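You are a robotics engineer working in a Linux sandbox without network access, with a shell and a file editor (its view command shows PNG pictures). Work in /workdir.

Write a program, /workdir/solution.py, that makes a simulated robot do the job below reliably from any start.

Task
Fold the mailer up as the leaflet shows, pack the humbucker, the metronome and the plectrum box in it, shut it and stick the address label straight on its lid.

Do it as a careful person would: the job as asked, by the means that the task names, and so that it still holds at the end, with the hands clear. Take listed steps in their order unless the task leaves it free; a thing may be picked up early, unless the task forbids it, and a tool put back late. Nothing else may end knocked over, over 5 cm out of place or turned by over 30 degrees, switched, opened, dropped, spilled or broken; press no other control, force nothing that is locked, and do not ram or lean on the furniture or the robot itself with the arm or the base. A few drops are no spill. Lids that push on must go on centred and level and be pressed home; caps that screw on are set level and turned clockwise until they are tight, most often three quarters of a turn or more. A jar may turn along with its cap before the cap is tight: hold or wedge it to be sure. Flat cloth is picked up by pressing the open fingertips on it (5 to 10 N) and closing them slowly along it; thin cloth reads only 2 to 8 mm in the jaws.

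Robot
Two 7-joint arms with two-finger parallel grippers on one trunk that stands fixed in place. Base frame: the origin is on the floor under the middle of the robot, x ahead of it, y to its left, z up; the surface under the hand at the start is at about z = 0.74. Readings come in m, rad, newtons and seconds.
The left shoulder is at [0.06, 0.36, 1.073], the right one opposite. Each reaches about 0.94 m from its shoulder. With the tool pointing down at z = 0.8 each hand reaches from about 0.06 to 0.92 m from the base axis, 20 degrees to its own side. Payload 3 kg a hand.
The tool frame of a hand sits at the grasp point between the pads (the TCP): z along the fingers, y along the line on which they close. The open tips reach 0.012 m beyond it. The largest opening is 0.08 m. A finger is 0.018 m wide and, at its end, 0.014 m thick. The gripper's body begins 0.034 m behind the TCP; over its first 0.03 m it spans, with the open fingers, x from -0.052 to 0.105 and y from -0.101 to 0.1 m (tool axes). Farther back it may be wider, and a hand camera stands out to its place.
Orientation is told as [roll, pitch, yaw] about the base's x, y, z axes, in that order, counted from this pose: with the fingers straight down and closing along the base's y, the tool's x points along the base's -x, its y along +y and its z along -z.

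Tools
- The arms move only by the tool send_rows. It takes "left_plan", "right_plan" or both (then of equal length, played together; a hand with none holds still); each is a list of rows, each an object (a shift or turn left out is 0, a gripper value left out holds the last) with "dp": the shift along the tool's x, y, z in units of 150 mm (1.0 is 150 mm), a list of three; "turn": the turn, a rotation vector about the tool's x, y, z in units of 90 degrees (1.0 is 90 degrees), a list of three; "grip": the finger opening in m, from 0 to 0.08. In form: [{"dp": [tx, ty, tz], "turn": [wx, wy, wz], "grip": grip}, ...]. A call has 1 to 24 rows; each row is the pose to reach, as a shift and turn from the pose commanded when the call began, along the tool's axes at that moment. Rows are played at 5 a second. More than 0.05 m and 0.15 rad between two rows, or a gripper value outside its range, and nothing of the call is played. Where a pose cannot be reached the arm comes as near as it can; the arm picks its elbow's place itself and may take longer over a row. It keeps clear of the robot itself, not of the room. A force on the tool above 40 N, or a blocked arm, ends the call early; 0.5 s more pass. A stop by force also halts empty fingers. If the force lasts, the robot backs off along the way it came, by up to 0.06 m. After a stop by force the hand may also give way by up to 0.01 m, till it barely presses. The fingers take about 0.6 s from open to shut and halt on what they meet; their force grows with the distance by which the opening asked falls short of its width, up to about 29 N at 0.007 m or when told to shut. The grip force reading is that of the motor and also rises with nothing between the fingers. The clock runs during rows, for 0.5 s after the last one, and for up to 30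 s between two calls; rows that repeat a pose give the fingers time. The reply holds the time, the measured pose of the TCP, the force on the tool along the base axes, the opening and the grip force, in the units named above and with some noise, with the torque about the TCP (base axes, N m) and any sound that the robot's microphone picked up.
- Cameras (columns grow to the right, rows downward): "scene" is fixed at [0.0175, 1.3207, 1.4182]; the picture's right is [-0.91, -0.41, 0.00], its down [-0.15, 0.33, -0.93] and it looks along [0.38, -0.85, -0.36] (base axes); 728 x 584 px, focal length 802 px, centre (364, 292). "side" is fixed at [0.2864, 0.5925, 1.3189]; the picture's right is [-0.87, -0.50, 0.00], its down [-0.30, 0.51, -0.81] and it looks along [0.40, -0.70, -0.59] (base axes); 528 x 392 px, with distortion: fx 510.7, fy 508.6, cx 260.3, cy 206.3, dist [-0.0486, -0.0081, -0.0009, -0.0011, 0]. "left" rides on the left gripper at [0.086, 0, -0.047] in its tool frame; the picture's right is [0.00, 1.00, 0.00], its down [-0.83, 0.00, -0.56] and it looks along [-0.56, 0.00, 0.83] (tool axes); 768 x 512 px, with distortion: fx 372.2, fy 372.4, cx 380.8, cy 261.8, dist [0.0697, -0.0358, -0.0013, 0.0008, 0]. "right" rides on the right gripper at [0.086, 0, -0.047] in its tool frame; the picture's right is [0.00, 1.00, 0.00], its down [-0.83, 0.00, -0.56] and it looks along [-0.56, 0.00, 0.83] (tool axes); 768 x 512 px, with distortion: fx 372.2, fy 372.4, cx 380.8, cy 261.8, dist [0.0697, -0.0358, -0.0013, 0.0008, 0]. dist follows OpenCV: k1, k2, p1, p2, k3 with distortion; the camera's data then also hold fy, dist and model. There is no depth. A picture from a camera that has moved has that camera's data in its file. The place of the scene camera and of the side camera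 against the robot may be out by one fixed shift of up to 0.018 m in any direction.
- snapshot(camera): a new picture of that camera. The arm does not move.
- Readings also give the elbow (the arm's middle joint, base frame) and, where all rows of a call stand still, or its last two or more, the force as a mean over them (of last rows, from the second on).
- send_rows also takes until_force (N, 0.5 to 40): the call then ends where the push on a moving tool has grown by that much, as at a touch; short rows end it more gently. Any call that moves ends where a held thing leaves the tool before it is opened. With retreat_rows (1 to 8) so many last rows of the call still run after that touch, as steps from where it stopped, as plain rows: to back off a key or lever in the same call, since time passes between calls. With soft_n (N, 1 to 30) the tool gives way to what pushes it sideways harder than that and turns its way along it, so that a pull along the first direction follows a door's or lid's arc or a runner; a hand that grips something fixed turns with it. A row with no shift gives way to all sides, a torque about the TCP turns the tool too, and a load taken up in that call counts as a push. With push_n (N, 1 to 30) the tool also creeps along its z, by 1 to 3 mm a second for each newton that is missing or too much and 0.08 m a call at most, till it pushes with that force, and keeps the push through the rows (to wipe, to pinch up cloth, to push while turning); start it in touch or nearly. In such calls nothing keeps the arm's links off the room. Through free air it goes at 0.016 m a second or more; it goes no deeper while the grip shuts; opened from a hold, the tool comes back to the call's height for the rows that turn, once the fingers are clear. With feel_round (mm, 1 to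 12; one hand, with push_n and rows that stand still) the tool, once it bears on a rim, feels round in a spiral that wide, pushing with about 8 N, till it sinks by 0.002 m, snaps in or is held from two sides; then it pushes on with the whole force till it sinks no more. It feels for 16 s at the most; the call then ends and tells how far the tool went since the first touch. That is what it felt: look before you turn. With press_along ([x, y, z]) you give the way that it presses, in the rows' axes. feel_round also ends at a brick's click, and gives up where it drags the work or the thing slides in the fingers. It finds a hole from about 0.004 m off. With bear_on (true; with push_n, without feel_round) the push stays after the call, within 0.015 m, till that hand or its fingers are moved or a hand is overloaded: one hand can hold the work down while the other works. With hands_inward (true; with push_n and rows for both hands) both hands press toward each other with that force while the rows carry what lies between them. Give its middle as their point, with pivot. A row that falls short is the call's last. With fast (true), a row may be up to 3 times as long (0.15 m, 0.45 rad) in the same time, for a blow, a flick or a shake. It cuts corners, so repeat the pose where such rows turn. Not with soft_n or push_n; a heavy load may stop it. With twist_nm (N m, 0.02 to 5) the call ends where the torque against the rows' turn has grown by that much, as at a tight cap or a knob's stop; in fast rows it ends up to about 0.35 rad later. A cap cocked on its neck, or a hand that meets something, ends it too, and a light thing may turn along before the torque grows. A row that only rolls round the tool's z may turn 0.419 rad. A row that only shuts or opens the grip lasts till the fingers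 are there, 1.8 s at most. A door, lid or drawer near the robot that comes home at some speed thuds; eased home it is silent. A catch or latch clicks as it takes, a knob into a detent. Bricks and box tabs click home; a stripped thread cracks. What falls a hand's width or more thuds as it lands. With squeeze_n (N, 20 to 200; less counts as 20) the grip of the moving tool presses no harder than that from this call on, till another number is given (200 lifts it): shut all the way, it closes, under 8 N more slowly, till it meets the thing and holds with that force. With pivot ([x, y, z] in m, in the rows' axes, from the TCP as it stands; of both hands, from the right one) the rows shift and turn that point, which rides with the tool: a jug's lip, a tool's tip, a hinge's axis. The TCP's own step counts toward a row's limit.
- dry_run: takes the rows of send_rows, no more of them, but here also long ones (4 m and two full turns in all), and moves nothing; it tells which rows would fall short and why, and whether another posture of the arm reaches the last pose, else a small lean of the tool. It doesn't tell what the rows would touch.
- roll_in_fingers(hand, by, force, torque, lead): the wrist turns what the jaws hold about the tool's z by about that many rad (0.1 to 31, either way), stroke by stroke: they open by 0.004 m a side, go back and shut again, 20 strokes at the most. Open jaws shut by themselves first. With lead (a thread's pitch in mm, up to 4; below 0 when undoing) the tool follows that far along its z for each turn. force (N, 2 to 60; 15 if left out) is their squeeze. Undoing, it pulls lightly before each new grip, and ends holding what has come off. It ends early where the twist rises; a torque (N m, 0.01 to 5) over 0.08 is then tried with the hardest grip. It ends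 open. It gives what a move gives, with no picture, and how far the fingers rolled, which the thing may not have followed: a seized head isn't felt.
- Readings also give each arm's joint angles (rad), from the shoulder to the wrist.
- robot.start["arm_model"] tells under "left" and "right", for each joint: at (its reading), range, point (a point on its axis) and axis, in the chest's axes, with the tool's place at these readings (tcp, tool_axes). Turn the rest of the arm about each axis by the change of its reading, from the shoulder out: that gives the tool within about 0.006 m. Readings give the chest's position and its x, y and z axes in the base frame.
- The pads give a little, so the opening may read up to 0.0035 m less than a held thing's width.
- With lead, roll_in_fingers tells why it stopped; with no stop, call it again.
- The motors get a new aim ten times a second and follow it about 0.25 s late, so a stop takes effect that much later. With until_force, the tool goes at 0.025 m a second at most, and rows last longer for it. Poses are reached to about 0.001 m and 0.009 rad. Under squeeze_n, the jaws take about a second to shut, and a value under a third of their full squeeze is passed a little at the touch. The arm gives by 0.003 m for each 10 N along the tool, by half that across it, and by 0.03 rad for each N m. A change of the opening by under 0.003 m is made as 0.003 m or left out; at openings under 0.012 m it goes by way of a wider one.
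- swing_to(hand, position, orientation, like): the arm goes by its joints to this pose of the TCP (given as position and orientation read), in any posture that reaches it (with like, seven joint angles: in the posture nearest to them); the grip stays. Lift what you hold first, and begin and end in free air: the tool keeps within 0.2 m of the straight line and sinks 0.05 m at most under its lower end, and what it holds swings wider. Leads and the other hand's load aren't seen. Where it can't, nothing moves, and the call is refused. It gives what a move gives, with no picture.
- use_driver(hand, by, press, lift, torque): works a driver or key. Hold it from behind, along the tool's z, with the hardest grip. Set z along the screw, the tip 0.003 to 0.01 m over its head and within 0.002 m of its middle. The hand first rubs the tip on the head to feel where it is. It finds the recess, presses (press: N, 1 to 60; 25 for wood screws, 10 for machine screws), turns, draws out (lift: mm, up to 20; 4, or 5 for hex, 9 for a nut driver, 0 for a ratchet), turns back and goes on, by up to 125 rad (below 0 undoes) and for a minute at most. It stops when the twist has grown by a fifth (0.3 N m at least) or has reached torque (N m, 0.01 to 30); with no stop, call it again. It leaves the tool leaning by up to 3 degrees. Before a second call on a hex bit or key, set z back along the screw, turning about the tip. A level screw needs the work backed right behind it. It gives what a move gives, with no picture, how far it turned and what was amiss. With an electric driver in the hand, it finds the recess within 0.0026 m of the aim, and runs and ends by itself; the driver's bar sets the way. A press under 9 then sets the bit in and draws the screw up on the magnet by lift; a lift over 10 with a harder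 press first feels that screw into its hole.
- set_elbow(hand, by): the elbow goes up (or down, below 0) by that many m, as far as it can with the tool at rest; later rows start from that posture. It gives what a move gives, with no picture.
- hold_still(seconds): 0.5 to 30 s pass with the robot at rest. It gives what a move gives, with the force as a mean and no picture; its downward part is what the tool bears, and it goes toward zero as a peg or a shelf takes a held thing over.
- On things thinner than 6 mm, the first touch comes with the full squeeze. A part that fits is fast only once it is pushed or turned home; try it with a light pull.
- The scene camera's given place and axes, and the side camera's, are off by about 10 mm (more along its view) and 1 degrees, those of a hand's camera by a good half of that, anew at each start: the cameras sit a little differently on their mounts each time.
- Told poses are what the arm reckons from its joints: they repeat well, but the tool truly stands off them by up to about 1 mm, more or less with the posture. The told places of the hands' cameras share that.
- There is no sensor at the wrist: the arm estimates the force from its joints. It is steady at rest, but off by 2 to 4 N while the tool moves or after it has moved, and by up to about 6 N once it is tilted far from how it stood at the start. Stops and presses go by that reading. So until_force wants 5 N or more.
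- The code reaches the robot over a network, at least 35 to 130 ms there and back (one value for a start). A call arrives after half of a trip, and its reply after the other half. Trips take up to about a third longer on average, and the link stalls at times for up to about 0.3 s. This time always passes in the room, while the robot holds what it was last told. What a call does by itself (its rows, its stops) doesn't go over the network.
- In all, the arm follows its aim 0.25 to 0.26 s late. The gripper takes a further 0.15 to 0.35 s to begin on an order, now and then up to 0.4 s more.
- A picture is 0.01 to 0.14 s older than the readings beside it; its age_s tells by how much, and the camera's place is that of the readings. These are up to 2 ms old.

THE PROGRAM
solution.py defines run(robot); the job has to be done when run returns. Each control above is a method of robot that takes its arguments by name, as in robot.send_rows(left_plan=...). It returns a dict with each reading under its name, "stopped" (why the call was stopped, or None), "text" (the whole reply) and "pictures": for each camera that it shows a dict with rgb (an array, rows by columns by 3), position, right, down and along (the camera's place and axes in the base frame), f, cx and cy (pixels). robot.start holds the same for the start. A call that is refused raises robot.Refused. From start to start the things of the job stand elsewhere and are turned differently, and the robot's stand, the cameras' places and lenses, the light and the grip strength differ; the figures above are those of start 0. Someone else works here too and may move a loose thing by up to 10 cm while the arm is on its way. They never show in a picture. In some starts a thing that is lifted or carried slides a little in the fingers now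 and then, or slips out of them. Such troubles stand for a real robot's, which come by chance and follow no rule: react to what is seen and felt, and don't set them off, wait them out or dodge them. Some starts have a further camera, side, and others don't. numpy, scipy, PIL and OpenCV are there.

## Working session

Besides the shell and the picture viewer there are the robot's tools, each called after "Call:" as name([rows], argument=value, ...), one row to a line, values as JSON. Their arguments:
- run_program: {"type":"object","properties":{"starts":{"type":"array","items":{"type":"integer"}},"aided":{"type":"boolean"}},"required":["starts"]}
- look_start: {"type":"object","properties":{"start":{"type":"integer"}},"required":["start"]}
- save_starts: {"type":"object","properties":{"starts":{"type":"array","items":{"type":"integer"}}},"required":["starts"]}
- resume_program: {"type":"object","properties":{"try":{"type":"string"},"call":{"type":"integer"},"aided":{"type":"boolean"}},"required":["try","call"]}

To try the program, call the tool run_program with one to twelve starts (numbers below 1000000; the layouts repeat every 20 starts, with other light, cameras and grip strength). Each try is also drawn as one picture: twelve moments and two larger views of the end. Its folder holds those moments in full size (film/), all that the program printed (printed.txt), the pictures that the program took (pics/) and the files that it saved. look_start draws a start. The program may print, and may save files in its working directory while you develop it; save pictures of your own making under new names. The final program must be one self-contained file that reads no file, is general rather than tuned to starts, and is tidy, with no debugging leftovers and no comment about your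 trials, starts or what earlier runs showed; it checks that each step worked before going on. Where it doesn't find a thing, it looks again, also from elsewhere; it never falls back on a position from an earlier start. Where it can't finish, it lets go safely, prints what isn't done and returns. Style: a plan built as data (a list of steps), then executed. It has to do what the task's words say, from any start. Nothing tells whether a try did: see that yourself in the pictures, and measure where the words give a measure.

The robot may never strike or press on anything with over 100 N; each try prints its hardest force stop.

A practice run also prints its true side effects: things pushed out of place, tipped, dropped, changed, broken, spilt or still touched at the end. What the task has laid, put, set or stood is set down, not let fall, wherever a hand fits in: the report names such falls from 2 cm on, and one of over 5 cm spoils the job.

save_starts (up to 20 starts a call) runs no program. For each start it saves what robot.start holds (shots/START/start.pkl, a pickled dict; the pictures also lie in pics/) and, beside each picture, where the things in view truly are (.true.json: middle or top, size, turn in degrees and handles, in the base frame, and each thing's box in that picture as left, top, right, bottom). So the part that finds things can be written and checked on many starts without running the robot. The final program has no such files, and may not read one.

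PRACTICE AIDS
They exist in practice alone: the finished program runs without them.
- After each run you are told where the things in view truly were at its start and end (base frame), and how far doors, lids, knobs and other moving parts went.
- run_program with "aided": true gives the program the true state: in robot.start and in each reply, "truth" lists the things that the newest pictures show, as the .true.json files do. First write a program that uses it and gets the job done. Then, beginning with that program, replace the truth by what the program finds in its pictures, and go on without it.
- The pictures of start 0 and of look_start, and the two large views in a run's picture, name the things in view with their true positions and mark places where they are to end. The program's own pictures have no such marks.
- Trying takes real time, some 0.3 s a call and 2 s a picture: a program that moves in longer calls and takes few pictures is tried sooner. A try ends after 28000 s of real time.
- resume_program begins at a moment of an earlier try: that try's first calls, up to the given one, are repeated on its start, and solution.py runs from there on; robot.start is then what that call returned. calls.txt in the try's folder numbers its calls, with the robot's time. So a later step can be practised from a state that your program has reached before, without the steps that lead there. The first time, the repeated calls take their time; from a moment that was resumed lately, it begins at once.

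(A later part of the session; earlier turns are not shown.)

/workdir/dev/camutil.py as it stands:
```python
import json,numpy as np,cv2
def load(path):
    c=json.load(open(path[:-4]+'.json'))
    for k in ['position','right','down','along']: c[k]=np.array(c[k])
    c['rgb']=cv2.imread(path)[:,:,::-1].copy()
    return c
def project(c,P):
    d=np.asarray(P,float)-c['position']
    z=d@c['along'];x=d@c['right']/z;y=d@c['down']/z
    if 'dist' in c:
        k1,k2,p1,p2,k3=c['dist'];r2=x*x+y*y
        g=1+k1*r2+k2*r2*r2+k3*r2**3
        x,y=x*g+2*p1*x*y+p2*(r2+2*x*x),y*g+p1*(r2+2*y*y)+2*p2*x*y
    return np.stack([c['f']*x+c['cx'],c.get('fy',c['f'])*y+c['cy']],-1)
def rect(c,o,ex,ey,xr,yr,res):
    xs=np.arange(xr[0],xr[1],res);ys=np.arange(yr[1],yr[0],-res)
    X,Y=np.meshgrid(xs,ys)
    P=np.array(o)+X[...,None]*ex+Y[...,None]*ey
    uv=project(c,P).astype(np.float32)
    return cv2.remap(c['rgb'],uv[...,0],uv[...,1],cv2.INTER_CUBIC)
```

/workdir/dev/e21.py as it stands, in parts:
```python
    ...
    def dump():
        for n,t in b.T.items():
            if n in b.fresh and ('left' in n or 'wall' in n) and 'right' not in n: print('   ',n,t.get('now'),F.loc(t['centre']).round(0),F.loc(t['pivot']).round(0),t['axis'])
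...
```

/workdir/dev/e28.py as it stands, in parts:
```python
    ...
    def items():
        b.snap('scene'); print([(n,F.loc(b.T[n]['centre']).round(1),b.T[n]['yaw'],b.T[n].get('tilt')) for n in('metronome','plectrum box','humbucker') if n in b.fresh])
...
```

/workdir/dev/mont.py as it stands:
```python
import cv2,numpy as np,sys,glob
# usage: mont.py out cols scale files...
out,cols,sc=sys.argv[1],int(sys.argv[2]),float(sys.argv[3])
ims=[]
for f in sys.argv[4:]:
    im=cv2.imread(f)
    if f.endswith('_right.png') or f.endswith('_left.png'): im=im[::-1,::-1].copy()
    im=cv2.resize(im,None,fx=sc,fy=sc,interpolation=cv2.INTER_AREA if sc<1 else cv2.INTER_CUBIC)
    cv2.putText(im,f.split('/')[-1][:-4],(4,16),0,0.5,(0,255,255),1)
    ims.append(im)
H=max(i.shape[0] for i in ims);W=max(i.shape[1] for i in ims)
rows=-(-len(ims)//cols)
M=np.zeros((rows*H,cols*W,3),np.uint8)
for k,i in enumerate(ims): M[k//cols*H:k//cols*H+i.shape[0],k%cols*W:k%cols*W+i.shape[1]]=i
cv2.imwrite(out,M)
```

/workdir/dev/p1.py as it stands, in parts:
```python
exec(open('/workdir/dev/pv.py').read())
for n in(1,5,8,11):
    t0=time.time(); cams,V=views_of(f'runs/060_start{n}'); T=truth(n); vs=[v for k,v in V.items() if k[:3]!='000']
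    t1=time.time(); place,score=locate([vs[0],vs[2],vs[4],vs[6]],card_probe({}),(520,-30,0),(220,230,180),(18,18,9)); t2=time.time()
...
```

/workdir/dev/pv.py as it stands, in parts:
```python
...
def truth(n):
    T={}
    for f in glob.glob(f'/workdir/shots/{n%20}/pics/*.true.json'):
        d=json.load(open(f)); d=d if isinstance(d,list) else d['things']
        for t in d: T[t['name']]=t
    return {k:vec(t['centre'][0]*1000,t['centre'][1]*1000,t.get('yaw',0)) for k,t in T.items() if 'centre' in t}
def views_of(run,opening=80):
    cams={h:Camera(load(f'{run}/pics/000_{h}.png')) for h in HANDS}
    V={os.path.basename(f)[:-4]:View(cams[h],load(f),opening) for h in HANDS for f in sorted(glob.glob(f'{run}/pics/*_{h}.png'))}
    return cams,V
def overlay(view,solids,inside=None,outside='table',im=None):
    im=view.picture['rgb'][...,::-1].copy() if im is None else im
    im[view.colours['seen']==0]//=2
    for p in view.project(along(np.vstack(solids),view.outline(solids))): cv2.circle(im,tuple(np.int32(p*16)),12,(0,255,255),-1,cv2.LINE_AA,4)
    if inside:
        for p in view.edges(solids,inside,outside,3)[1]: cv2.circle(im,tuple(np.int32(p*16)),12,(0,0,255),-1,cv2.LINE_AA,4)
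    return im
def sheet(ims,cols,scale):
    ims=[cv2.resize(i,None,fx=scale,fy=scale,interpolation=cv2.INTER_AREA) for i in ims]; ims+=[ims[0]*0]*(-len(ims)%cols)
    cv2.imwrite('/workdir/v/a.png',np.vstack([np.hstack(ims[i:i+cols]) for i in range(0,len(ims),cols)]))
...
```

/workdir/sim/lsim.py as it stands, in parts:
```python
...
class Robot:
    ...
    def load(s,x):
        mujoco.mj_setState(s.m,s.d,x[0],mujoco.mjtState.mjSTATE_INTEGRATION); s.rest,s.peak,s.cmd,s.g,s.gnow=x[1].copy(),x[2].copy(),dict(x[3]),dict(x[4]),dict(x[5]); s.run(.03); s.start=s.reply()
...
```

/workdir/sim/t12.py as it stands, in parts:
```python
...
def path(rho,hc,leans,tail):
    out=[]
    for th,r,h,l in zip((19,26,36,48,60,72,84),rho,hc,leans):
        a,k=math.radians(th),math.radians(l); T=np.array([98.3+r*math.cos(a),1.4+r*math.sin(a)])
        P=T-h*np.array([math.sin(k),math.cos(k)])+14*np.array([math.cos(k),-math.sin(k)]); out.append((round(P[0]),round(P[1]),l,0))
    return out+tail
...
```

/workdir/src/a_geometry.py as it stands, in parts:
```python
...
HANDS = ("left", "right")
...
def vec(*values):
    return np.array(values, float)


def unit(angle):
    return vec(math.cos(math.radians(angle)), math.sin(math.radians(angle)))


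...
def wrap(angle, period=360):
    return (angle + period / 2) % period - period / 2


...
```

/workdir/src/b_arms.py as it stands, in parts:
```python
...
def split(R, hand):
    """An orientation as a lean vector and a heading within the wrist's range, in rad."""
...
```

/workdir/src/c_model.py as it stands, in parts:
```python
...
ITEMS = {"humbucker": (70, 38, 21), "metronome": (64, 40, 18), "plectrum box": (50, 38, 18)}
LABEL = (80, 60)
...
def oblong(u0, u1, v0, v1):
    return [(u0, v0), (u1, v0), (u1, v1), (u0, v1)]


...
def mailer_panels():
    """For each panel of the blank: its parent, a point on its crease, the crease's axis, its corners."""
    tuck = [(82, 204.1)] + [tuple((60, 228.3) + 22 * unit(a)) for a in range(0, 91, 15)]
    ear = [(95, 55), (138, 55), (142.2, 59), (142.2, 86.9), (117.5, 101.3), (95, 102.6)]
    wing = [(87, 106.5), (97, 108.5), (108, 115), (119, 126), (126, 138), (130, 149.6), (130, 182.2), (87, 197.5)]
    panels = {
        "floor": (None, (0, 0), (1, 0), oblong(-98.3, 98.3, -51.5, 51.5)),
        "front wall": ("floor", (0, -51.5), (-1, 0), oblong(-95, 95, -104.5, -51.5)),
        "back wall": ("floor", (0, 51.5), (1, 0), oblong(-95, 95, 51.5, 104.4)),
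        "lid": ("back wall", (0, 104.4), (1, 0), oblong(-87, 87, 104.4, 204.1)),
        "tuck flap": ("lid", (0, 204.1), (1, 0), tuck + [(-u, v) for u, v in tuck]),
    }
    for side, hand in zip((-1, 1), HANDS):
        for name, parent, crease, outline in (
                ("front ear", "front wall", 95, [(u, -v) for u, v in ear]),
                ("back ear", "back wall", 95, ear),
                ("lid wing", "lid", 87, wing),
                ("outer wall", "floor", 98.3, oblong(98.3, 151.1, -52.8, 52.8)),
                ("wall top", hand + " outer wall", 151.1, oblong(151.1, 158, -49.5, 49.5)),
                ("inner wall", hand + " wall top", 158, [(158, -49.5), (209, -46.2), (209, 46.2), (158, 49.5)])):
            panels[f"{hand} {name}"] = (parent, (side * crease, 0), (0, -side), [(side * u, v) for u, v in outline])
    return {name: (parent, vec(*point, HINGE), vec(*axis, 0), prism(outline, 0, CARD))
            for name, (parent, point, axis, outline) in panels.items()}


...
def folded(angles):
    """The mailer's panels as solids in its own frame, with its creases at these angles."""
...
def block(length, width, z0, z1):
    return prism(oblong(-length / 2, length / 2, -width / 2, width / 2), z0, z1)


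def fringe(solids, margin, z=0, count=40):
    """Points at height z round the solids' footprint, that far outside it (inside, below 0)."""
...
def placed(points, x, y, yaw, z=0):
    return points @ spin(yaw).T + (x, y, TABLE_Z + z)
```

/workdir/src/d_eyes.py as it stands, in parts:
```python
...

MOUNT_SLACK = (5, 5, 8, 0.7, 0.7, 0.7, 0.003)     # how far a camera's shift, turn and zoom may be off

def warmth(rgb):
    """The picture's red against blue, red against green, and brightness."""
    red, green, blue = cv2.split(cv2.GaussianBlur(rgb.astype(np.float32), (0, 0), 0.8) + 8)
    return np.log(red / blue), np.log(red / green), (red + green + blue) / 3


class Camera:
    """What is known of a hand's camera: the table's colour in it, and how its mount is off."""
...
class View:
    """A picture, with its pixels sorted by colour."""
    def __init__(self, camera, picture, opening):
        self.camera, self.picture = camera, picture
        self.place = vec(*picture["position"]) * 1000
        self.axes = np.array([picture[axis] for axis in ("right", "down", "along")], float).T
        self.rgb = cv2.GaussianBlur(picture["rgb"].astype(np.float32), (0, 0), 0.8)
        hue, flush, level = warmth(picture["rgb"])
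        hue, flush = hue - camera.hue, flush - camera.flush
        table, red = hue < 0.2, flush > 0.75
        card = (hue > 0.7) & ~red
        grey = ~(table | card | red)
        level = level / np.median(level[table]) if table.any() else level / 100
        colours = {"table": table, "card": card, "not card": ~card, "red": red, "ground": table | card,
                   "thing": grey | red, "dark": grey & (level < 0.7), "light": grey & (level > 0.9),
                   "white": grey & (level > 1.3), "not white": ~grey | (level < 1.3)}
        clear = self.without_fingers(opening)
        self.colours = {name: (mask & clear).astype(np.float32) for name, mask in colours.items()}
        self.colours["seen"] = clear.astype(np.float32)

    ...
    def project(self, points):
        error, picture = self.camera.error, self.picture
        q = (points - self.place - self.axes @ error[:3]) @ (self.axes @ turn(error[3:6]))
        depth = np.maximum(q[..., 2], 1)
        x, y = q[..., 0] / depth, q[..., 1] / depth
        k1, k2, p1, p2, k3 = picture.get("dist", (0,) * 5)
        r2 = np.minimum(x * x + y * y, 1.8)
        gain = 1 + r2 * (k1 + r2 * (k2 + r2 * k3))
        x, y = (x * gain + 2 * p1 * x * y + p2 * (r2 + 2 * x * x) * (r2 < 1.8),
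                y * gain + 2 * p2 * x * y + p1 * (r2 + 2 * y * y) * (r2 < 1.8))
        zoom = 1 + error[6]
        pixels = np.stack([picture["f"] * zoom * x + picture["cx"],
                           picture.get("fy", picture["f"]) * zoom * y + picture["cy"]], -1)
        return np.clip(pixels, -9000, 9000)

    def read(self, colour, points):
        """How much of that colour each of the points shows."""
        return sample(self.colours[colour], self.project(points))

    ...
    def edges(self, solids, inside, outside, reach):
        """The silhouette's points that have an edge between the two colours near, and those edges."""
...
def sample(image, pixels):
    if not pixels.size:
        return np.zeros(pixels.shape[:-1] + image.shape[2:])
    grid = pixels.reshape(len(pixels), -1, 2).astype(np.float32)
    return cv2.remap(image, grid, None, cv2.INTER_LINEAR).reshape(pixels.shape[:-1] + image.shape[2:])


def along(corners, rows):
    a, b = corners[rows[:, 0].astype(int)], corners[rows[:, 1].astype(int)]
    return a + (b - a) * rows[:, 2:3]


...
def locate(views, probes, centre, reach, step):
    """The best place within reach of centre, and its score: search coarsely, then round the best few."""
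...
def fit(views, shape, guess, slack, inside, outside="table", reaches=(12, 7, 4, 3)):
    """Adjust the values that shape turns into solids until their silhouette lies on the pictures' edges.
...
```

View /workdir/v/a.png

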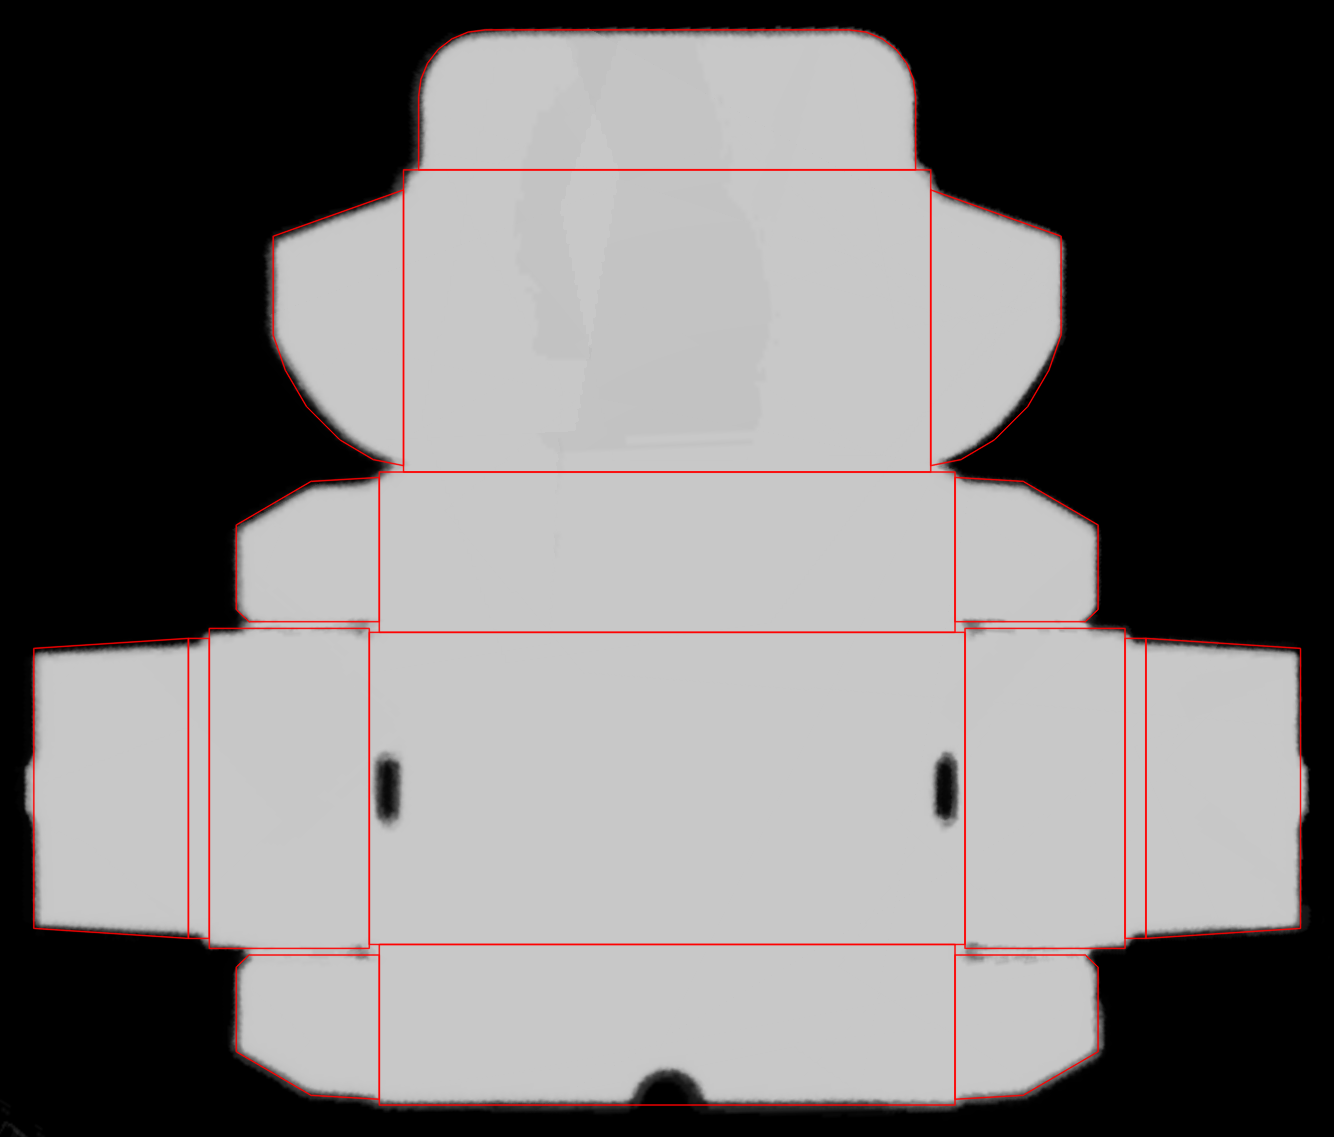

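```bash
cd /workdir; python - <<'E'
s=open('src/c_model.py').read()
s=s.replace("wing = [(87, 106.5), (97, 108.5), (108, 115), (119, 126), (126, 138), (130, 149.6), (130, 182.2), (87, 197.5)]","wing = [(87, 106), (97, 110), (107, 116.5), (118, 127.5), (125, 138.5), (130, 150), (130, 182.2), (87, 197.5)]")
open('src/c_model.py','w').write(s)
E
cat > dev/p2.py <<'E'
exec(open('/workdir/dev/pv.py').read())
res={}
flat=folded({}); C=np.vstack(flat)
for n in(1,5,8,11):
    cams,V=views_of(f'runs/060_start{n}'); T=truth(n); vs=[v for k,v in V.items()]
    def shape(p):
        cams['left'].error,cams['right'].error=p[3:10],p[10:]
        return [placed(s,*p[:3]) for s in flat]
    for z in(0.03,1e-5):
        v,q=fit(vs,shape,np.append(T['mailer']+(3,-3,1),np.zeros(14)),(20,20,10)+(8,8,12,1,1,1,z)*2,'card',reaches=(24,16,10,6,4,3))
        print('  cal',v[:3]-T['mailer'],round(q,2),v[3:9],round(v[9]*100,2),v[10:16],round(v[16]*100,2))
    S=shape(v)
    for w in vs:
        rows,e=w.edges(S,'card','table',5); P=along(np.vstack(S),rows); g=((e-w.project(P))*rows[:,3:]).sum(1)*((P-w.place)@w.axes[:,2])/372
        for r,x in zip(rows,g):
            a,b=C[int(r[0]),:2],C[int(r[1]),:2]; res.setdefault(tuple(sorted([(abs(a[0]),a[1]),(abs(b[0]),b[1])])),[]).append(x)
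    if n==1: sheet([np.uint8(np.dstack([w.colours['table']*255,w.colours['white']*255,w.colours['card']*255])) for w in vs[1:4]+vs[6:9]],3,.6)
for k,x in sorted(res.items()):
    if len(x)>40: print(np.round(k,1).tolist(),len(x),round(np.median(x),2),round(np.std(x),2))
E
python dev/p2.py 2>&1 | grep -v Warn
```

```text
  cal [ 0.2  -0.05 -0.54] 0.73 [-4.62 -2.61 -0.49 -0.08 -0.4   0.92] 0.21 [  9.4    0.72 -12.93  -0.14  -0.21  -0.03] -1.15
  cal [ 0.19 -0.19 -0.51] 0.73 [-4.7  -2.14  0.16 -0.01 -0.4   0.92] 0.0 [  9.45   0.1  -17.14  -0.25  -0.2   -0.05] -0.0
  cal [ 0.28 -0.8   0.01] 0.95 [ 3.14 -9.45 -1.09 -0.45  0.14 -0.05] 0.33 [ 1.82  0.22  6.39 -0.47  0.24 -0.15] 0.37
  cal [ 0.29 -0.77 -0.  ] 0.95 [ 3.11 -9.16  0.12 -0.41  0.14 -0.05] 0.0 [ 2.03  0.31  7.45 -0.45  0.21 -0.15] 0.0
  cal [-0.39 -0.3  -0.23] 0.92 [ 4.44 -7.37 -1.76 -0.6  -0.13 -0.16] 1.21 [ 1.41 -3.6  -4.95 -0.44 -0.01 -0.16] 0.46
  cal [-0.38 -0.29 -0.23] 0.91 [ 4.23 -6.68  2.86 -0.48 -0.1  -0.16] 0.0 [ 1.51 -3.47 -3.28 -0.41 -0.03 -0.15] 0.0
  cal [ 0.33 -0.14  0.35] 0.87 [-1.11 -1.7  -8.87  0.09  0.45  0.  ] -0.02 [ 4.28 -4.87  5.95 -0.11  0.26 -0.71] -0.37
  cal [ 0.31 -0.17  0.36] 0.87 [-1.18 -1.63 -8.96  0.09  0.45  0.  ] -0.0 [ 4.22 -4.97  4.67 -0.13  0.27 -0.72] -0.0
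[[60.0, 250.3], [60.0, 250.3]] 546 0.22 0.26
[[82.0, 204.1], [82.0, 228.3]] 199 -0.12 0.43
[[87.0, 104.4], [87.0, 204.1]] 56 0.06 0.6
[[87.0, 197.5], [130.0, 182.2]] 440 0.04 0.38
[[95.0, -104.5], [95.0, -104.5]] 627 -0.05 0.88
[[95.0, -102.6], [117.5, -101.3]] 139 -0.1 0.5
[[95.0, 102.6], [117.5, 101.3]] 241 -0.3 0.44
[[97.0, 110.0], [107.0, 116.5]] 120 -0.12 0.57
[[98.3, -52.8], [151.1, -52.8]] 76 0.02 0.33
[[98.3, 52.8], [151.1, 52.8]] 90 -0.14 0.39
[[107.0, 116.5], [118.0, 127.5]] 165 -0.4 0.58
[[117.5, -101.3], [142.2, -86.9]] 189 -0.18 0.39
[[117.5, 101.3], [142.2, 86.9]] 339 -0.32 0.39
[[118.0, 127.5], [125.0, 138.5]] 130 -0.9 0.52
[[125.0, 138.5], [130.0, 150.0]] 117 -0.12 0.6
[[130.0, 150.0], [130.0, 182.2]] 322 0.3 0.47
[[142.2, -86.9], [142.2, -59.0]] 249 -0.16 0.45
[[142.2, 59.0], [142.2, 86.9]] 337 -0.19 0.31
[[151.1, -52.8], [151.1, 52.8]] 42 0.4 0.68
[[151.1, 49.5], [158.0, 49.5]] 49 -1.07 0.73
[[158.0, -49.5], [209.0, -46.2]] 507 -0.56 0.47
[[158.0, 49.5], [209.0, 46.2]] 592 -1.04 0.45
[[209.0, -46.2], [209.0, 46.2]] 1015 0.09 0.98
```

View /workdir/v/a.png

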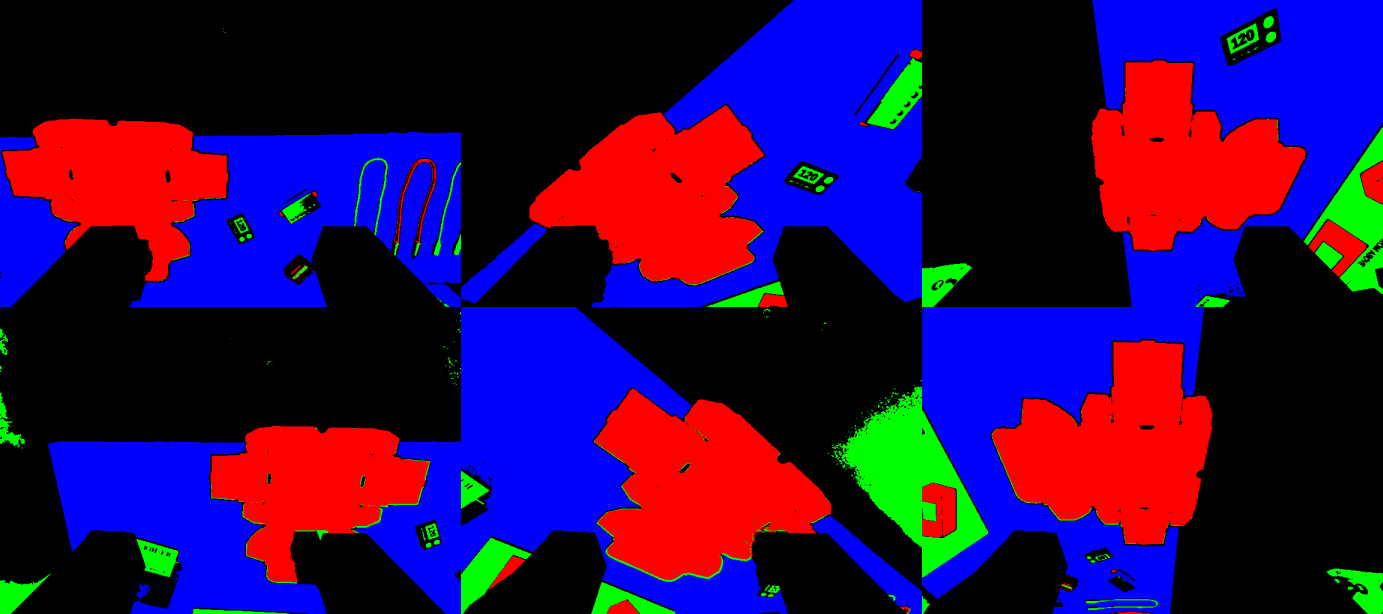

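```bash
cd /workdir; python - <<'E'
s=open('src/c_model.py').read()
s=s.replace("(118, 127.5), (125, 138.5)","(117.5, 128), (124.5, 139)").replace("oblong(151.1, 158, -49.5, 49.5)","oblong(151.1, 158, -48.7, 48.7)").replace("[(158, -49.5), (209, -46.2), (209, 46.2), (158, 49.5)]","[(158, -48.7), (209, -45.4), (209, 45.4), (158, 48.7)]")
open('src/c_model.py','w').write(s)
s=open('src/d_eyes.py').read()
s=s.replace("MOUNT_SLACK = (5, 5, 8, 0.7, 0.7, 0.7, 0.003)     # how far a camera's shift, turn and zoom may be off","MOUNT_SLACK = (8, 8, 12, 1, 1, 1)     # how far a camera's place and turn may be off")
s=s.replace('''        zoom = 1 + error[6]
        pixels = np.stack([picture["f"] * zoom * x + picture["cx"],
                           picture.get("fy", picture["f"]) * zoom * y + picture["cy"]], -1)
''','''        pixels = np.stack([picture["f"] * x + picture["cx"], picture.get("fy", picture["f"]) * y + picture["cy"]], -1)
''').replace("error[3:6]","error[3:]")
open('src/d_eyes.py','w').write(s)
E
cat >> dev/pv.py <<'E'
def calibrated(run,n):
    cams,V=views_of(run); flat=folded({})
    def shape(p):
        cams['left'].error,cams['right'].error=p[3:9],p[9:]
        return [placed(s,*p[:3]) for s in flat]
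    v,q=fit(list(V.values()),shape,np.append(truth(n)['mailer']+(3,-3,1),np.zeros(12)),(20,20,10)+MOUNT_SLACK*2,'card',reaches=(24,16,10,6,4,3))
    return cams,{k:View(w.camera,w.picture,80) for k,w in V.items()}
E
cat > dev/p3.py <<'E'
exec(open('/workdir/dev/pv.py').read())
ims=[]
for n in(1,5,8,11):
    cams,V=calibrated(f'runs/060_start{n}',n); T=truth(n); L=[v for k,v in V.items() if 'left' in k]; R=[v for k,v in V.items() if 'right' in k]
    for name,(l,w,h) in ITEMS.items():
        b=[block(l,w,0,h)]; col={'humbucker':'light','metronome':'dark','plectrum box':'red'}[name]
        pr=[(col,fringe(b,-4,h,16)),('ground',fringe(b,14,h/2,16))]; t0=time.time()
        p,s=locate(L[:3],pr,(560,200,0),(300,240,89),(10,10,20)); t1=time.time()
        v,q=fit(L,lambda p:[placed(b[0],*p)],p,(10,10,10),'thing','ground',(8,5,3))
        d,q2=fit(L,lambda p:[placed(block(p[3],p[4],0,p[5]),*p[:3])],(*v,l,w,h),(10,10,10,20,20,20),'thing','ground',(8,5,3))
        e=v-T[name]; e[2]=wrap(e[2],180); print(n,name,round(s,2),e,round(q,2),d[3:],round(q2,2),round(t1-t0,1))
        for k in(1,2):
            c=L[k].project(placed(vec(0,0,10),*v)); im=overlay(L[k],[placed(b[0],*v)]); ims.append(cv2.getRectSubPix(im,(130,130),tuple(map(float,c))))
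    b=[block(*LABEL,75.8,76)]
    pr=[('white',fringe(b,-4,76,16)),('not white',fringe(b,10,76,16)),('dark',vec((-30,50,75),(0,70,75),(30,50,75))),('table',vec((-30,-45,76),(30,-45,76)))]
    t0=time.time(); p,s=locate(R[:3],pr[:3],(520,-360,-90),(260,200,80),(10,10,16)); t1=time.time()
    v,q=fit(R,lambda p:[placed(b[0],*p)],p,(10,10,10),'white','not white',(8,5,3))
    d,q2=fit(R,lambda p:[placed(block(p[3],p[4],p[5]-.2,p[5]),*p[:3])],(*v,80,60,76),(10,10,10,20,20,20),'white','not white',(8,5,3))
    print(n,'label',round(s,2),v-T['address label'],round(q,2),d[3:],round(q2,2),round(t1-t0,1))
    for k in(0,1):
        c=R[k].project(placed(vec(0,0,76),*v)); im=overlay(R[k],[placed(b[0],*v)]); ims.append(cv2.getRectSubPix(im,(130,130),tuple(map(float,c))))
sheet(ims,8,1.5)
E
python dev/p3.py 2>&1 | grep -v Warn
```

```text
1 humbucker 0.99 [-1.26  0.99  1.1 ] 0.51 [66.96 35.54 19.74] 0.62 0.1
1 metronome 0.89 [-2.44  1.69 -0.42] 0.43 [62.47 33.97 15.74] 0.67 0.1
1 plectrum box 0.97 [-1.12  0.42 -0.02] 0.99 [49.43 37.71 17.04] 1.0 0.1
1 label 0.82 [-0.24  0.07  0.01] 0.98 [79.92 60.74 75.45] 0.98 0.1
5 humbucker 0.99 [-1.9  -0.82 -0.47] 0.4 [67.32 35.18 18.12] 0.67 0.1
5 metronome 0.85 [ 0.66 -1.64  1.11] 0.61 [63.93 41.6   8.7 ] 0.77 0.1
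5 plectrum box 0.98 [-0.13 -0.65 -0.12] 0.85 [50.34 38.41 13.26] 0.99 0.1
5 label 0.98 [-0.03  0.03 -0.35] 0.98 [80.59 60.69 75.1 ] 0.98 0.1
8 humbucker 1.0 [-2.64 -0.19 -0.6 ] 0.58 [68.58 35.85 17.49] 0.72 0.1
8 metronome 0.68 [-4.36 -0.2  -0.01] 0.44 [63.2  30.3  12.34] 0.86 0.1
8 plectrum box 0.81 [-0.79  0.22  0.02] 0.88 [50.   38.28 14.9 ] 0.96 0.1
8 label 0.99 [-0.05  0.99 -0.3 ] 1.0 [80.52 60.29 74.11] 0.99 0.1
11 humbucker 0.99 [-1.07  0.85 -0.24] 0.59 [67.36 36.36 20.7 ] 0.66 0.1
11 metronome 0.95 [0.05 0.11 0.75] 0.67 [57.27 39.18 15.3 ] 0.76 0.1
11 plectrum box 0.94 [0.34 0.2  0.54] 0.98 [49.78 37.71 16.68] 0.95 0.1
11 label 0.99 [-0.05  1.54  1.28] 0.87 [80.56 60.68 73.89] 1.0 0.1
```

View /workdir/v/a.png

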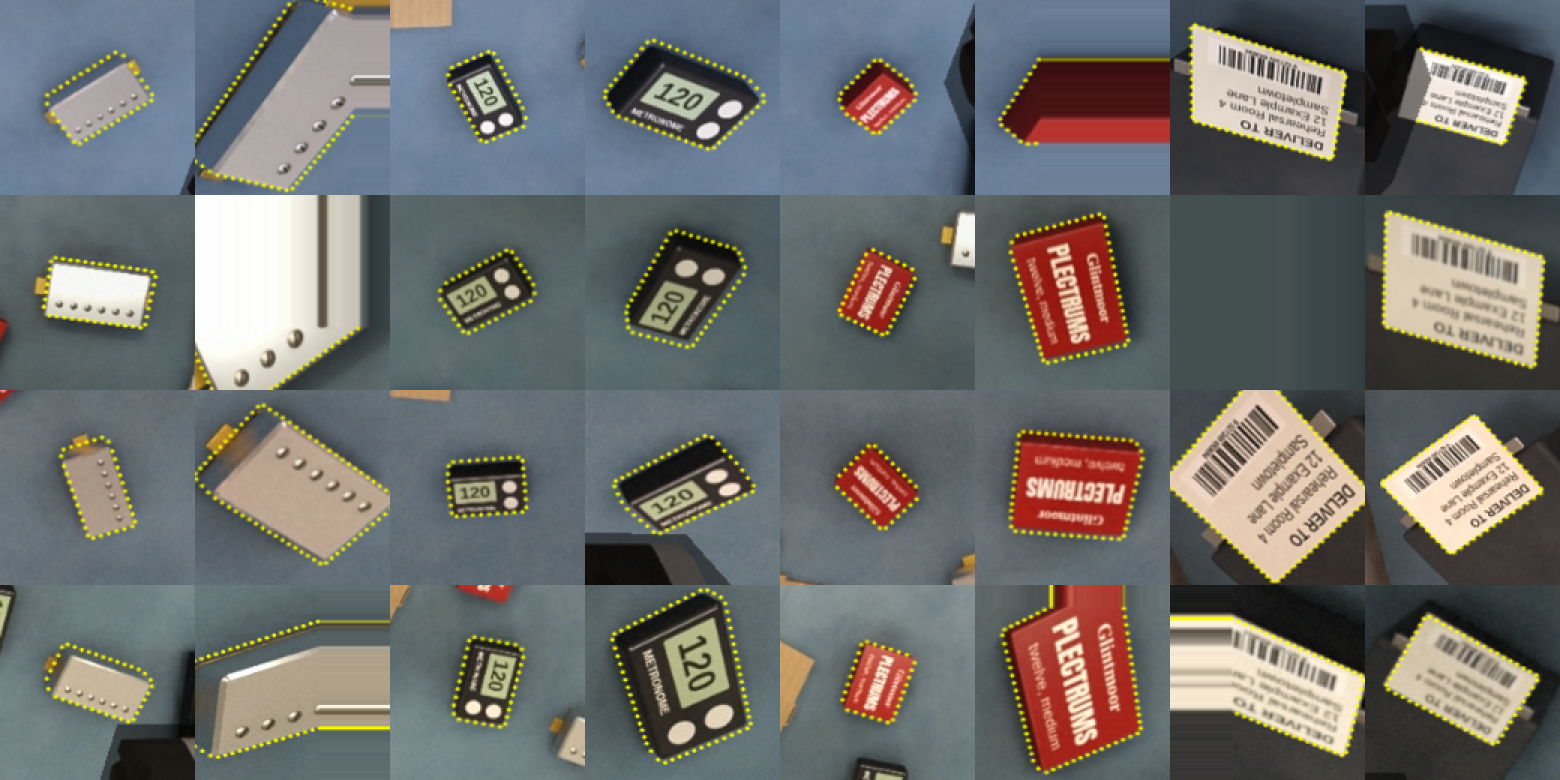

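```bash
cd /workdir; python - <<'E'
s=open('src/d_eyes.py').read()
old=s[s.index('        table, red = hue'):s.index('        colours = {')]
new='''        level = level / np.median(level[(hue < 0.2) & (level > 45)].tolist() or 100)
        table, red = (hue < 0.2) & (level > 0.36), flush > 0.75
        card = (hue > 0.7) & ~red
        grey = ~(table | card | red)
'''
s=s.replace(old,new); open('src/d_eyes.py','w').write(s)
E
sed -i "s/b=\[block(l,w,0,h)\]; col/z0=h-1 if name=='humbucker' else 0; b=[block(l,w,z0,h)]; col/; s/block(p\[3\],p\[4\],0,p\[5\])/block(p[3],p[4],p[5]-1 if z0 else 0,p[5])/" dev/p3.py; python dev/p3.py 2>&1 | grep -v -e Warn -e label
cat > dev/lay.py <<'E'
exec(open('/workdir/dev/pv.py').read())
import pickle
out={}
for n in range(20):
    T=truth(n); cams={h:Camera(load(f'shots/{n}/pics/000_{h}.png')) for h in HANDS}
    L=T['address label']; fd=L[:2]+53*unit(L[2]+90)
    out[n]=dict(T,feeder=vec(*fd,L[2]))
    print(n,*[f"{k[:5]} {T[k].astype(int).tolist()}" for k in('mailer','humbucker','metronome','plectrum box','leaflet','power lead') if k in T],'feeder',fd.astype(int),L[2],[k for k in T if 'mailer' not in k and k not in ITEMS and 'p'!=k[0] and 'label' not in k and k!='leaflet'] if n<2 else '')
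pickle.dump(out,open('sim/layouts.pkl','wb'))
E
python dev/lay.py
```

```text
1 humbucker 0.99 [-1.13 -0.52  0.37] 0.64 [68.37 36.73 18.33] 0.98 0.2
1 metronome 0.84 [-0.09  0.45 -0.15] 0.63 [62.53 38.34 15.86] 0.88 0.1
1 plectrum box 0.97 [-1.12  0.42 -0.02] 0.99 [49.4  37.71 17.02] 1.0 0.2
5 humbucker 0.99 [-1.89 -1.26 -0.56] 0.49 [68.17 36.93 15.29] 0.81 0.2
5 metronome 0.85 [ 0.17 -1.27  0.75] 0.71 [62.07 41.11  9.84] 0.88 0.2
5 plectrum box 0.98 [-0.11 -0.67 -0.13] 0.86 [50.4  38.44 13.13] 0.99 0.2
8 humbucker 1.0 [-3.12 -0.95 -0.71] 0.66 [69.32 37.26 16.79] 0.78 0.2
8 metronome 0.72 [-3.93 -0.18 -0.04] 0.6 [62.47 39.05 14.48] 0.92 0.2
8 plectrum box 0.81 [-0.79  0.22  0.02] 0.88 [50.   38.28 14.9 ] 0.96 0.2
11 humbucker 0.99 [-1.38 -0.14 -0.15] 0.74 [68.83 37.19 18.93] 0.77 0.2
11 metronome 0.95 [ 1.12 -0.15  0.65] 0.66 [62.63 39.02 15.68] 0.88 0.2
11 plectrum box 0.94 [0.35 0.21 0.55] 0.97 [49.81 37.73 16.65] 0.95 0.2
0 maile [604, -69, -31] humbu [671, 274, 178] metro [529, 202, 23] plect [819, 191, 36] feeder [ 678 -344] -107.0 []
1 maile [521, -18, -91] humbu [586, 333, 125] metro [635, 217, 26] plect [737, 342, 141] power [575, 472, 0] feeder [ 697 -347] -109.0 []
2 maile [535, -42, 113] humbu [409, 287, -94] metro [547, 250, -79] plect [701, 53, -112] power [475, 372, 0] feeder [ 728 -315] -82.0 
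3 maile [458, -36, -88] humbu [415, 229, -148] metro [590, 279, -172] plect [542, 180, 37] power [425, 472, 0] feeder [ 506 -348] -96.0 
4 maile [597, -70, 40] humbu [501, 316, -64] metro [687, 213, -113] plect [584, 261, 143] power [525, 422, 0] feeder [ 569 -391] -119.0 
5 maile [435, -168, -80] humbu [404, 271, 83] metro [590, 141, 119] plect [439, 181, -26] feeder [ 413 -448] -105.0 
6 maile [570, 76, 58] humbu [419, 393, -110] metro [507, 340, -128] plect [610, 375, 12] leafl [876, 48, -99] power [475, 472, 0] feeder [ 529 -383] -61.0 
7 maile [446, -117, -113] humbu [549, 197, 87] metro [435, 356, 5] plect [611, 312, -25] power [425, 422, 0] feeder [ 627 -360] -61.0 
8 maile [582, -35, -98] humbu [574, 282, -160] metro [740, 198, 95] plect [475, 195, -135] power [525, 422, 0] feeder [ 536 -424] -56.0 
9 maile [509, -61, 40] humbu [526, 279, -17] metro [417, 269, -151] plect [742, 317, -160] feeder [ 684 -321] -90.0 
10 maile [551, -23, -122] humbu [472, 196, 29] metro [501, 335, 74] plect [650, 274, -156] feeder [ 678 -341] -70.0 
11 maile [375, 10, -116] humbu [590, 361, 70] metro [535, 266, -12] plect [439, 265, -18] feeder [ 587 -370] -123.0 
12 maile [440, -79, -95] humbu [542, 253, -136] metro [426, 338, -162] plect [648, 252, 49] leafl [860, -60, -93] feeder [ 632 -390] -60.0 
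13 maile [514, 23, -116] humbu [411, 292, -28] metro [520, 319, -143] plect [693, 203, -66] feeder [ 638 -312] -106.0 
14 maile [583, -29, -86] humbu [738, 331, 18] metro [613, 271, -46] plect [704, 207, 161] feeder [ 641 -400] -107.0 
15 maile [452, -63, 152] humbu [451, 240, 61] metro [569, 291, -45] plect [353, 323, 44] leafl [776, -106, -101] feeder [ 472 -360] -103.0 
16 maile [567, -14, 96] humbu [402, 231, -131] metro [550, 338, 68] plect [652, 234, -86] feeder [ 475 -272] -91.0 
17 maile [646, -34, 134] humbu [680, 312, 30] metro [712, 180, -88] plect [616, 187, -34] power [575, 472, 0] feeder [ 655 -385] -114.0 
18 maile [435, 85, -160] humbu [349, 230, -87] metro [416, 315, -84] plect [304, 370, 167] power [375, 472, 0] feeder [ 475 -337] -93.0 
19 maile [393, -12, -85] humbu [394, 328, 148] metro [555, 190, 11] plect [558, 278, -140] leafl [782, 70, -86] power [375, 472, 0] feeder [ 423 -387] -79.0 
```

```bash
cd /workdir; cat > dev/lay2.py <<'E'
exec(open('/workdir/dev/pv.py').read())
import pickle
Ls=pickle.load(open('sim/layouts.pkl','rb')); ims=[]
g=np.mgrid[1000:150:-4,600:-650:-4].astype(float); P=np.stack([g[0],g[1],g[0]*0+740],-1)
for n in range(20):
    free=0; card=0
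    for c in('left','right','scene','side'):
        f=f'shots/{n}/pics/000_{c}.png'
        if not os.path.exists(f): continue
        pic=load(f); cam=Camera(pic)
        if c in('scene','side'):
            hue,fl,lv=warmth(pic['rgb']); w=View(cam,pic,80); k=w.project(placed(np.mgrid[0:1,-250:250:10,0:1].reshape(3,-1).T*1.,Ls[n]['mailer'][0]+150,0,0)); h=sample(hue,k); cam.hue=np.quantile(h,.2)
        w=View(cam,pic,80); t=w.read('table',P)
        if c in HANDS:
            free=np.maximum(free,t); card=np.maximum(card,w.read('card',P))
            if c=='left':
                rows=t[:,(g[1][0]<350)&(g[1][0]>150)]>.5; xs=g[0][:,0]; Ls[n]['edge_seen']=np.quantile([xs[r].min() for r in rows.T if r.any()],.3)
        elif c=='scene': free=np.maximum(free,t*.5)
    im=np.uint8(np.dstack([free*255,free*160+card*90,card*200]).clip(0,255)).copy()
    px=lambda p:np.int32(np.c_[(600-p[:,1])/4,(1000-p[:,0])/4])
    for s in folded({}): cv2.polylines(im,[cv2.convexHull(px(placed(s,*Ls[n]['mailer'])))],True,(255,255,255))
    cv2.polylines(im,[px(placed(block(120,118,0,1)[:4],*Ls[n]['feeder']))],True,(0,0,255))
    for x in range(200,1000,100): cv2.putText(im,str(x//100),(0,(1000-x)//4+3),0,.35,(0,255,255)); cv2.line(im,(9,(1000-x)//4),(20,(1000-x)//4),(0,255,255))
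    cv2.putText(im,f"{n} e{Ls[n]['edge_seen']:.0f}",(120,205),0,.5,(0,255,255)); ims.append(im)
sheet(ims,4,1.2)
E
python dev/lay2.py
```

```text
(no output)
```

View /workdir/v/a.png

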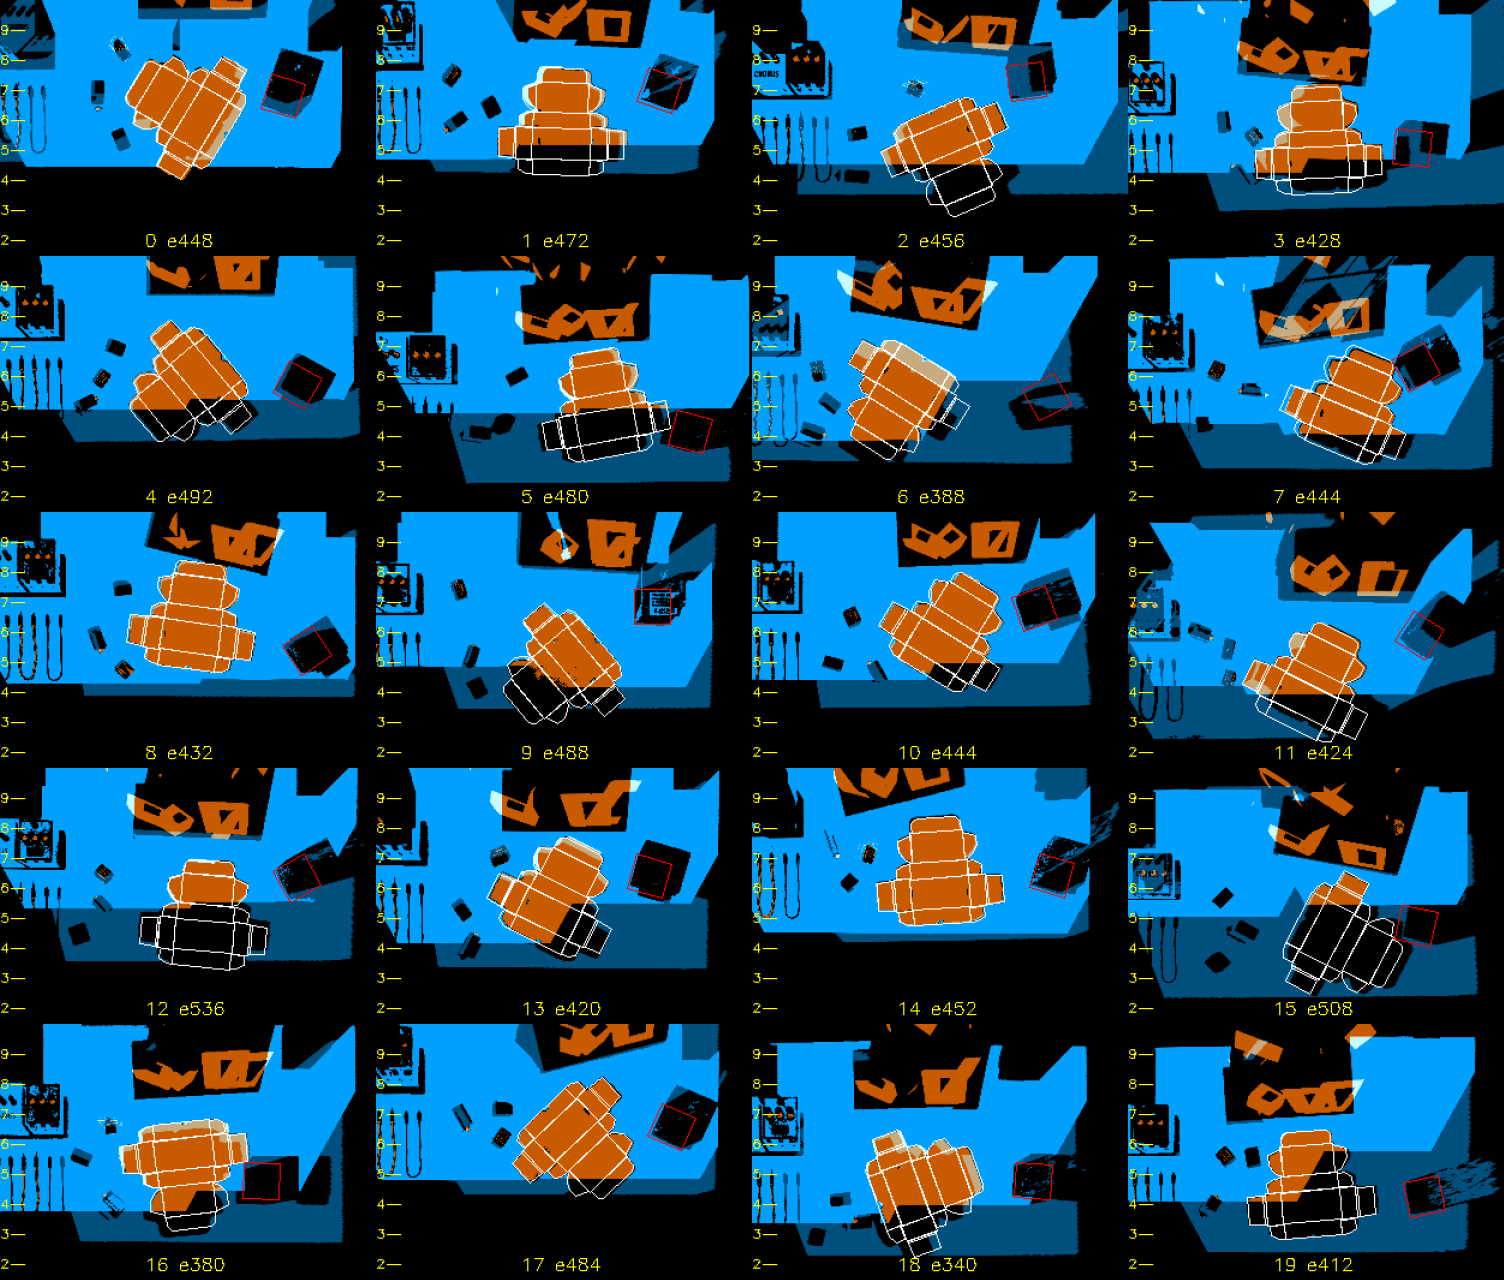

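```bash
cd /workdir; python - <<'E'
import json,glob
seen={}
for f in sorted(glob.glob('shots/*/pics/*.true.json')):
    d=json.load(open(f)); d=d if isinstance(d,list) else d['things']
    for t in d:
        if 'mailer' in t['name']: continue
        seen.setdefault(t['name'],{}).setdefault(f.split('/')[1],t)
for k,v in seen.items():
    n,t=next(iter(v.items())); print(k,len(v),n,{a:b for a,b in t.items() if a not in('name','box')})
E
python dev/mont.py v/a.png 2 0.9 shots/16/pics/000_scene.png shots/16/pics/000_left.png
```

```text
humbucker 20 0 {'centre': [0.671, 0.274, 0.75], 'size': [0.084, 0.038, 0.021], 'yaw': 178.0, 'tilt': 0, 'foot_top_z': [0.74, 0.761]}
metronome 20 0 {'centre': [0.529, 0.202, 0.749], 'size': [0.064, 0.04, 0.018], 'yaw': 23.0, 'tilt': 0, 'foot_top_z': [0.74, 0.758]}
plectrum box 20 0 {'centre': [0.819, 0.191, 0.749], 'size': [0.05, 0.038, 0.018], 'yaw': 36.0, 'tilt': 0, 'foot_top_z': [0.74, 0.758]}
address label 20 0 {'centre': [0.628, -0.329, 0.816], 'size': [0.08, 0.06, 0.0], 'yaw': -107.0, 'tilt': 0, 'foot_top_z': [0.815, 0.816]}
label feeder 12 0 {'centre': [0.679, -0.345, 0.777], 'size': [0.12, 0.118, 0.075], 'yaw': -107.0, 'tilt': 0, 'foot_top_z': [0.74, 0.815]}
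power lead 10 1 {'centre': [0.575, 0.472, 0.742], 'corners': [[0.495, 0.485, 0.742], [0.499, 0.456, 0.742], [0.666, 0.451, 0.745], [0.666, 0.493, 0.745]], 'top_z': 0.745}
power plug 12 1 {'centre': [0.687, 0.451, 0.745], 'size': [0.011, 0.011, 0.045], 'yaw': 90.0, 'tilt': 90, 'foot_top_z': [0.74, 0.751]}
patch lead 3 1 {'centre': [0.573, 0.558, 0.743], 'corners': [[0.498, 0.547, 0.743], [0.66, 0.537, 0.746], [0.66, 0.579, 0.746], [0.501, 0.573, 0.742]], 'top_z': 0.746}
patch plug 4 1 {'centre': [0.694, 0.537, 0.746], 'size': [0.013, 0.013, 0.071], 'yaw': 90.0, 'tilt': 90, 'foot_top_z': [0.74, 0.753]}
leaflet 4 12 {'centre': [0.86, -0.06, 0.873], 'size': [0.42, 0.193, 0.265], 'yaw': -93.0, 'tilt': 0, 'foot_top_z': [0.74, 1.005]}
```

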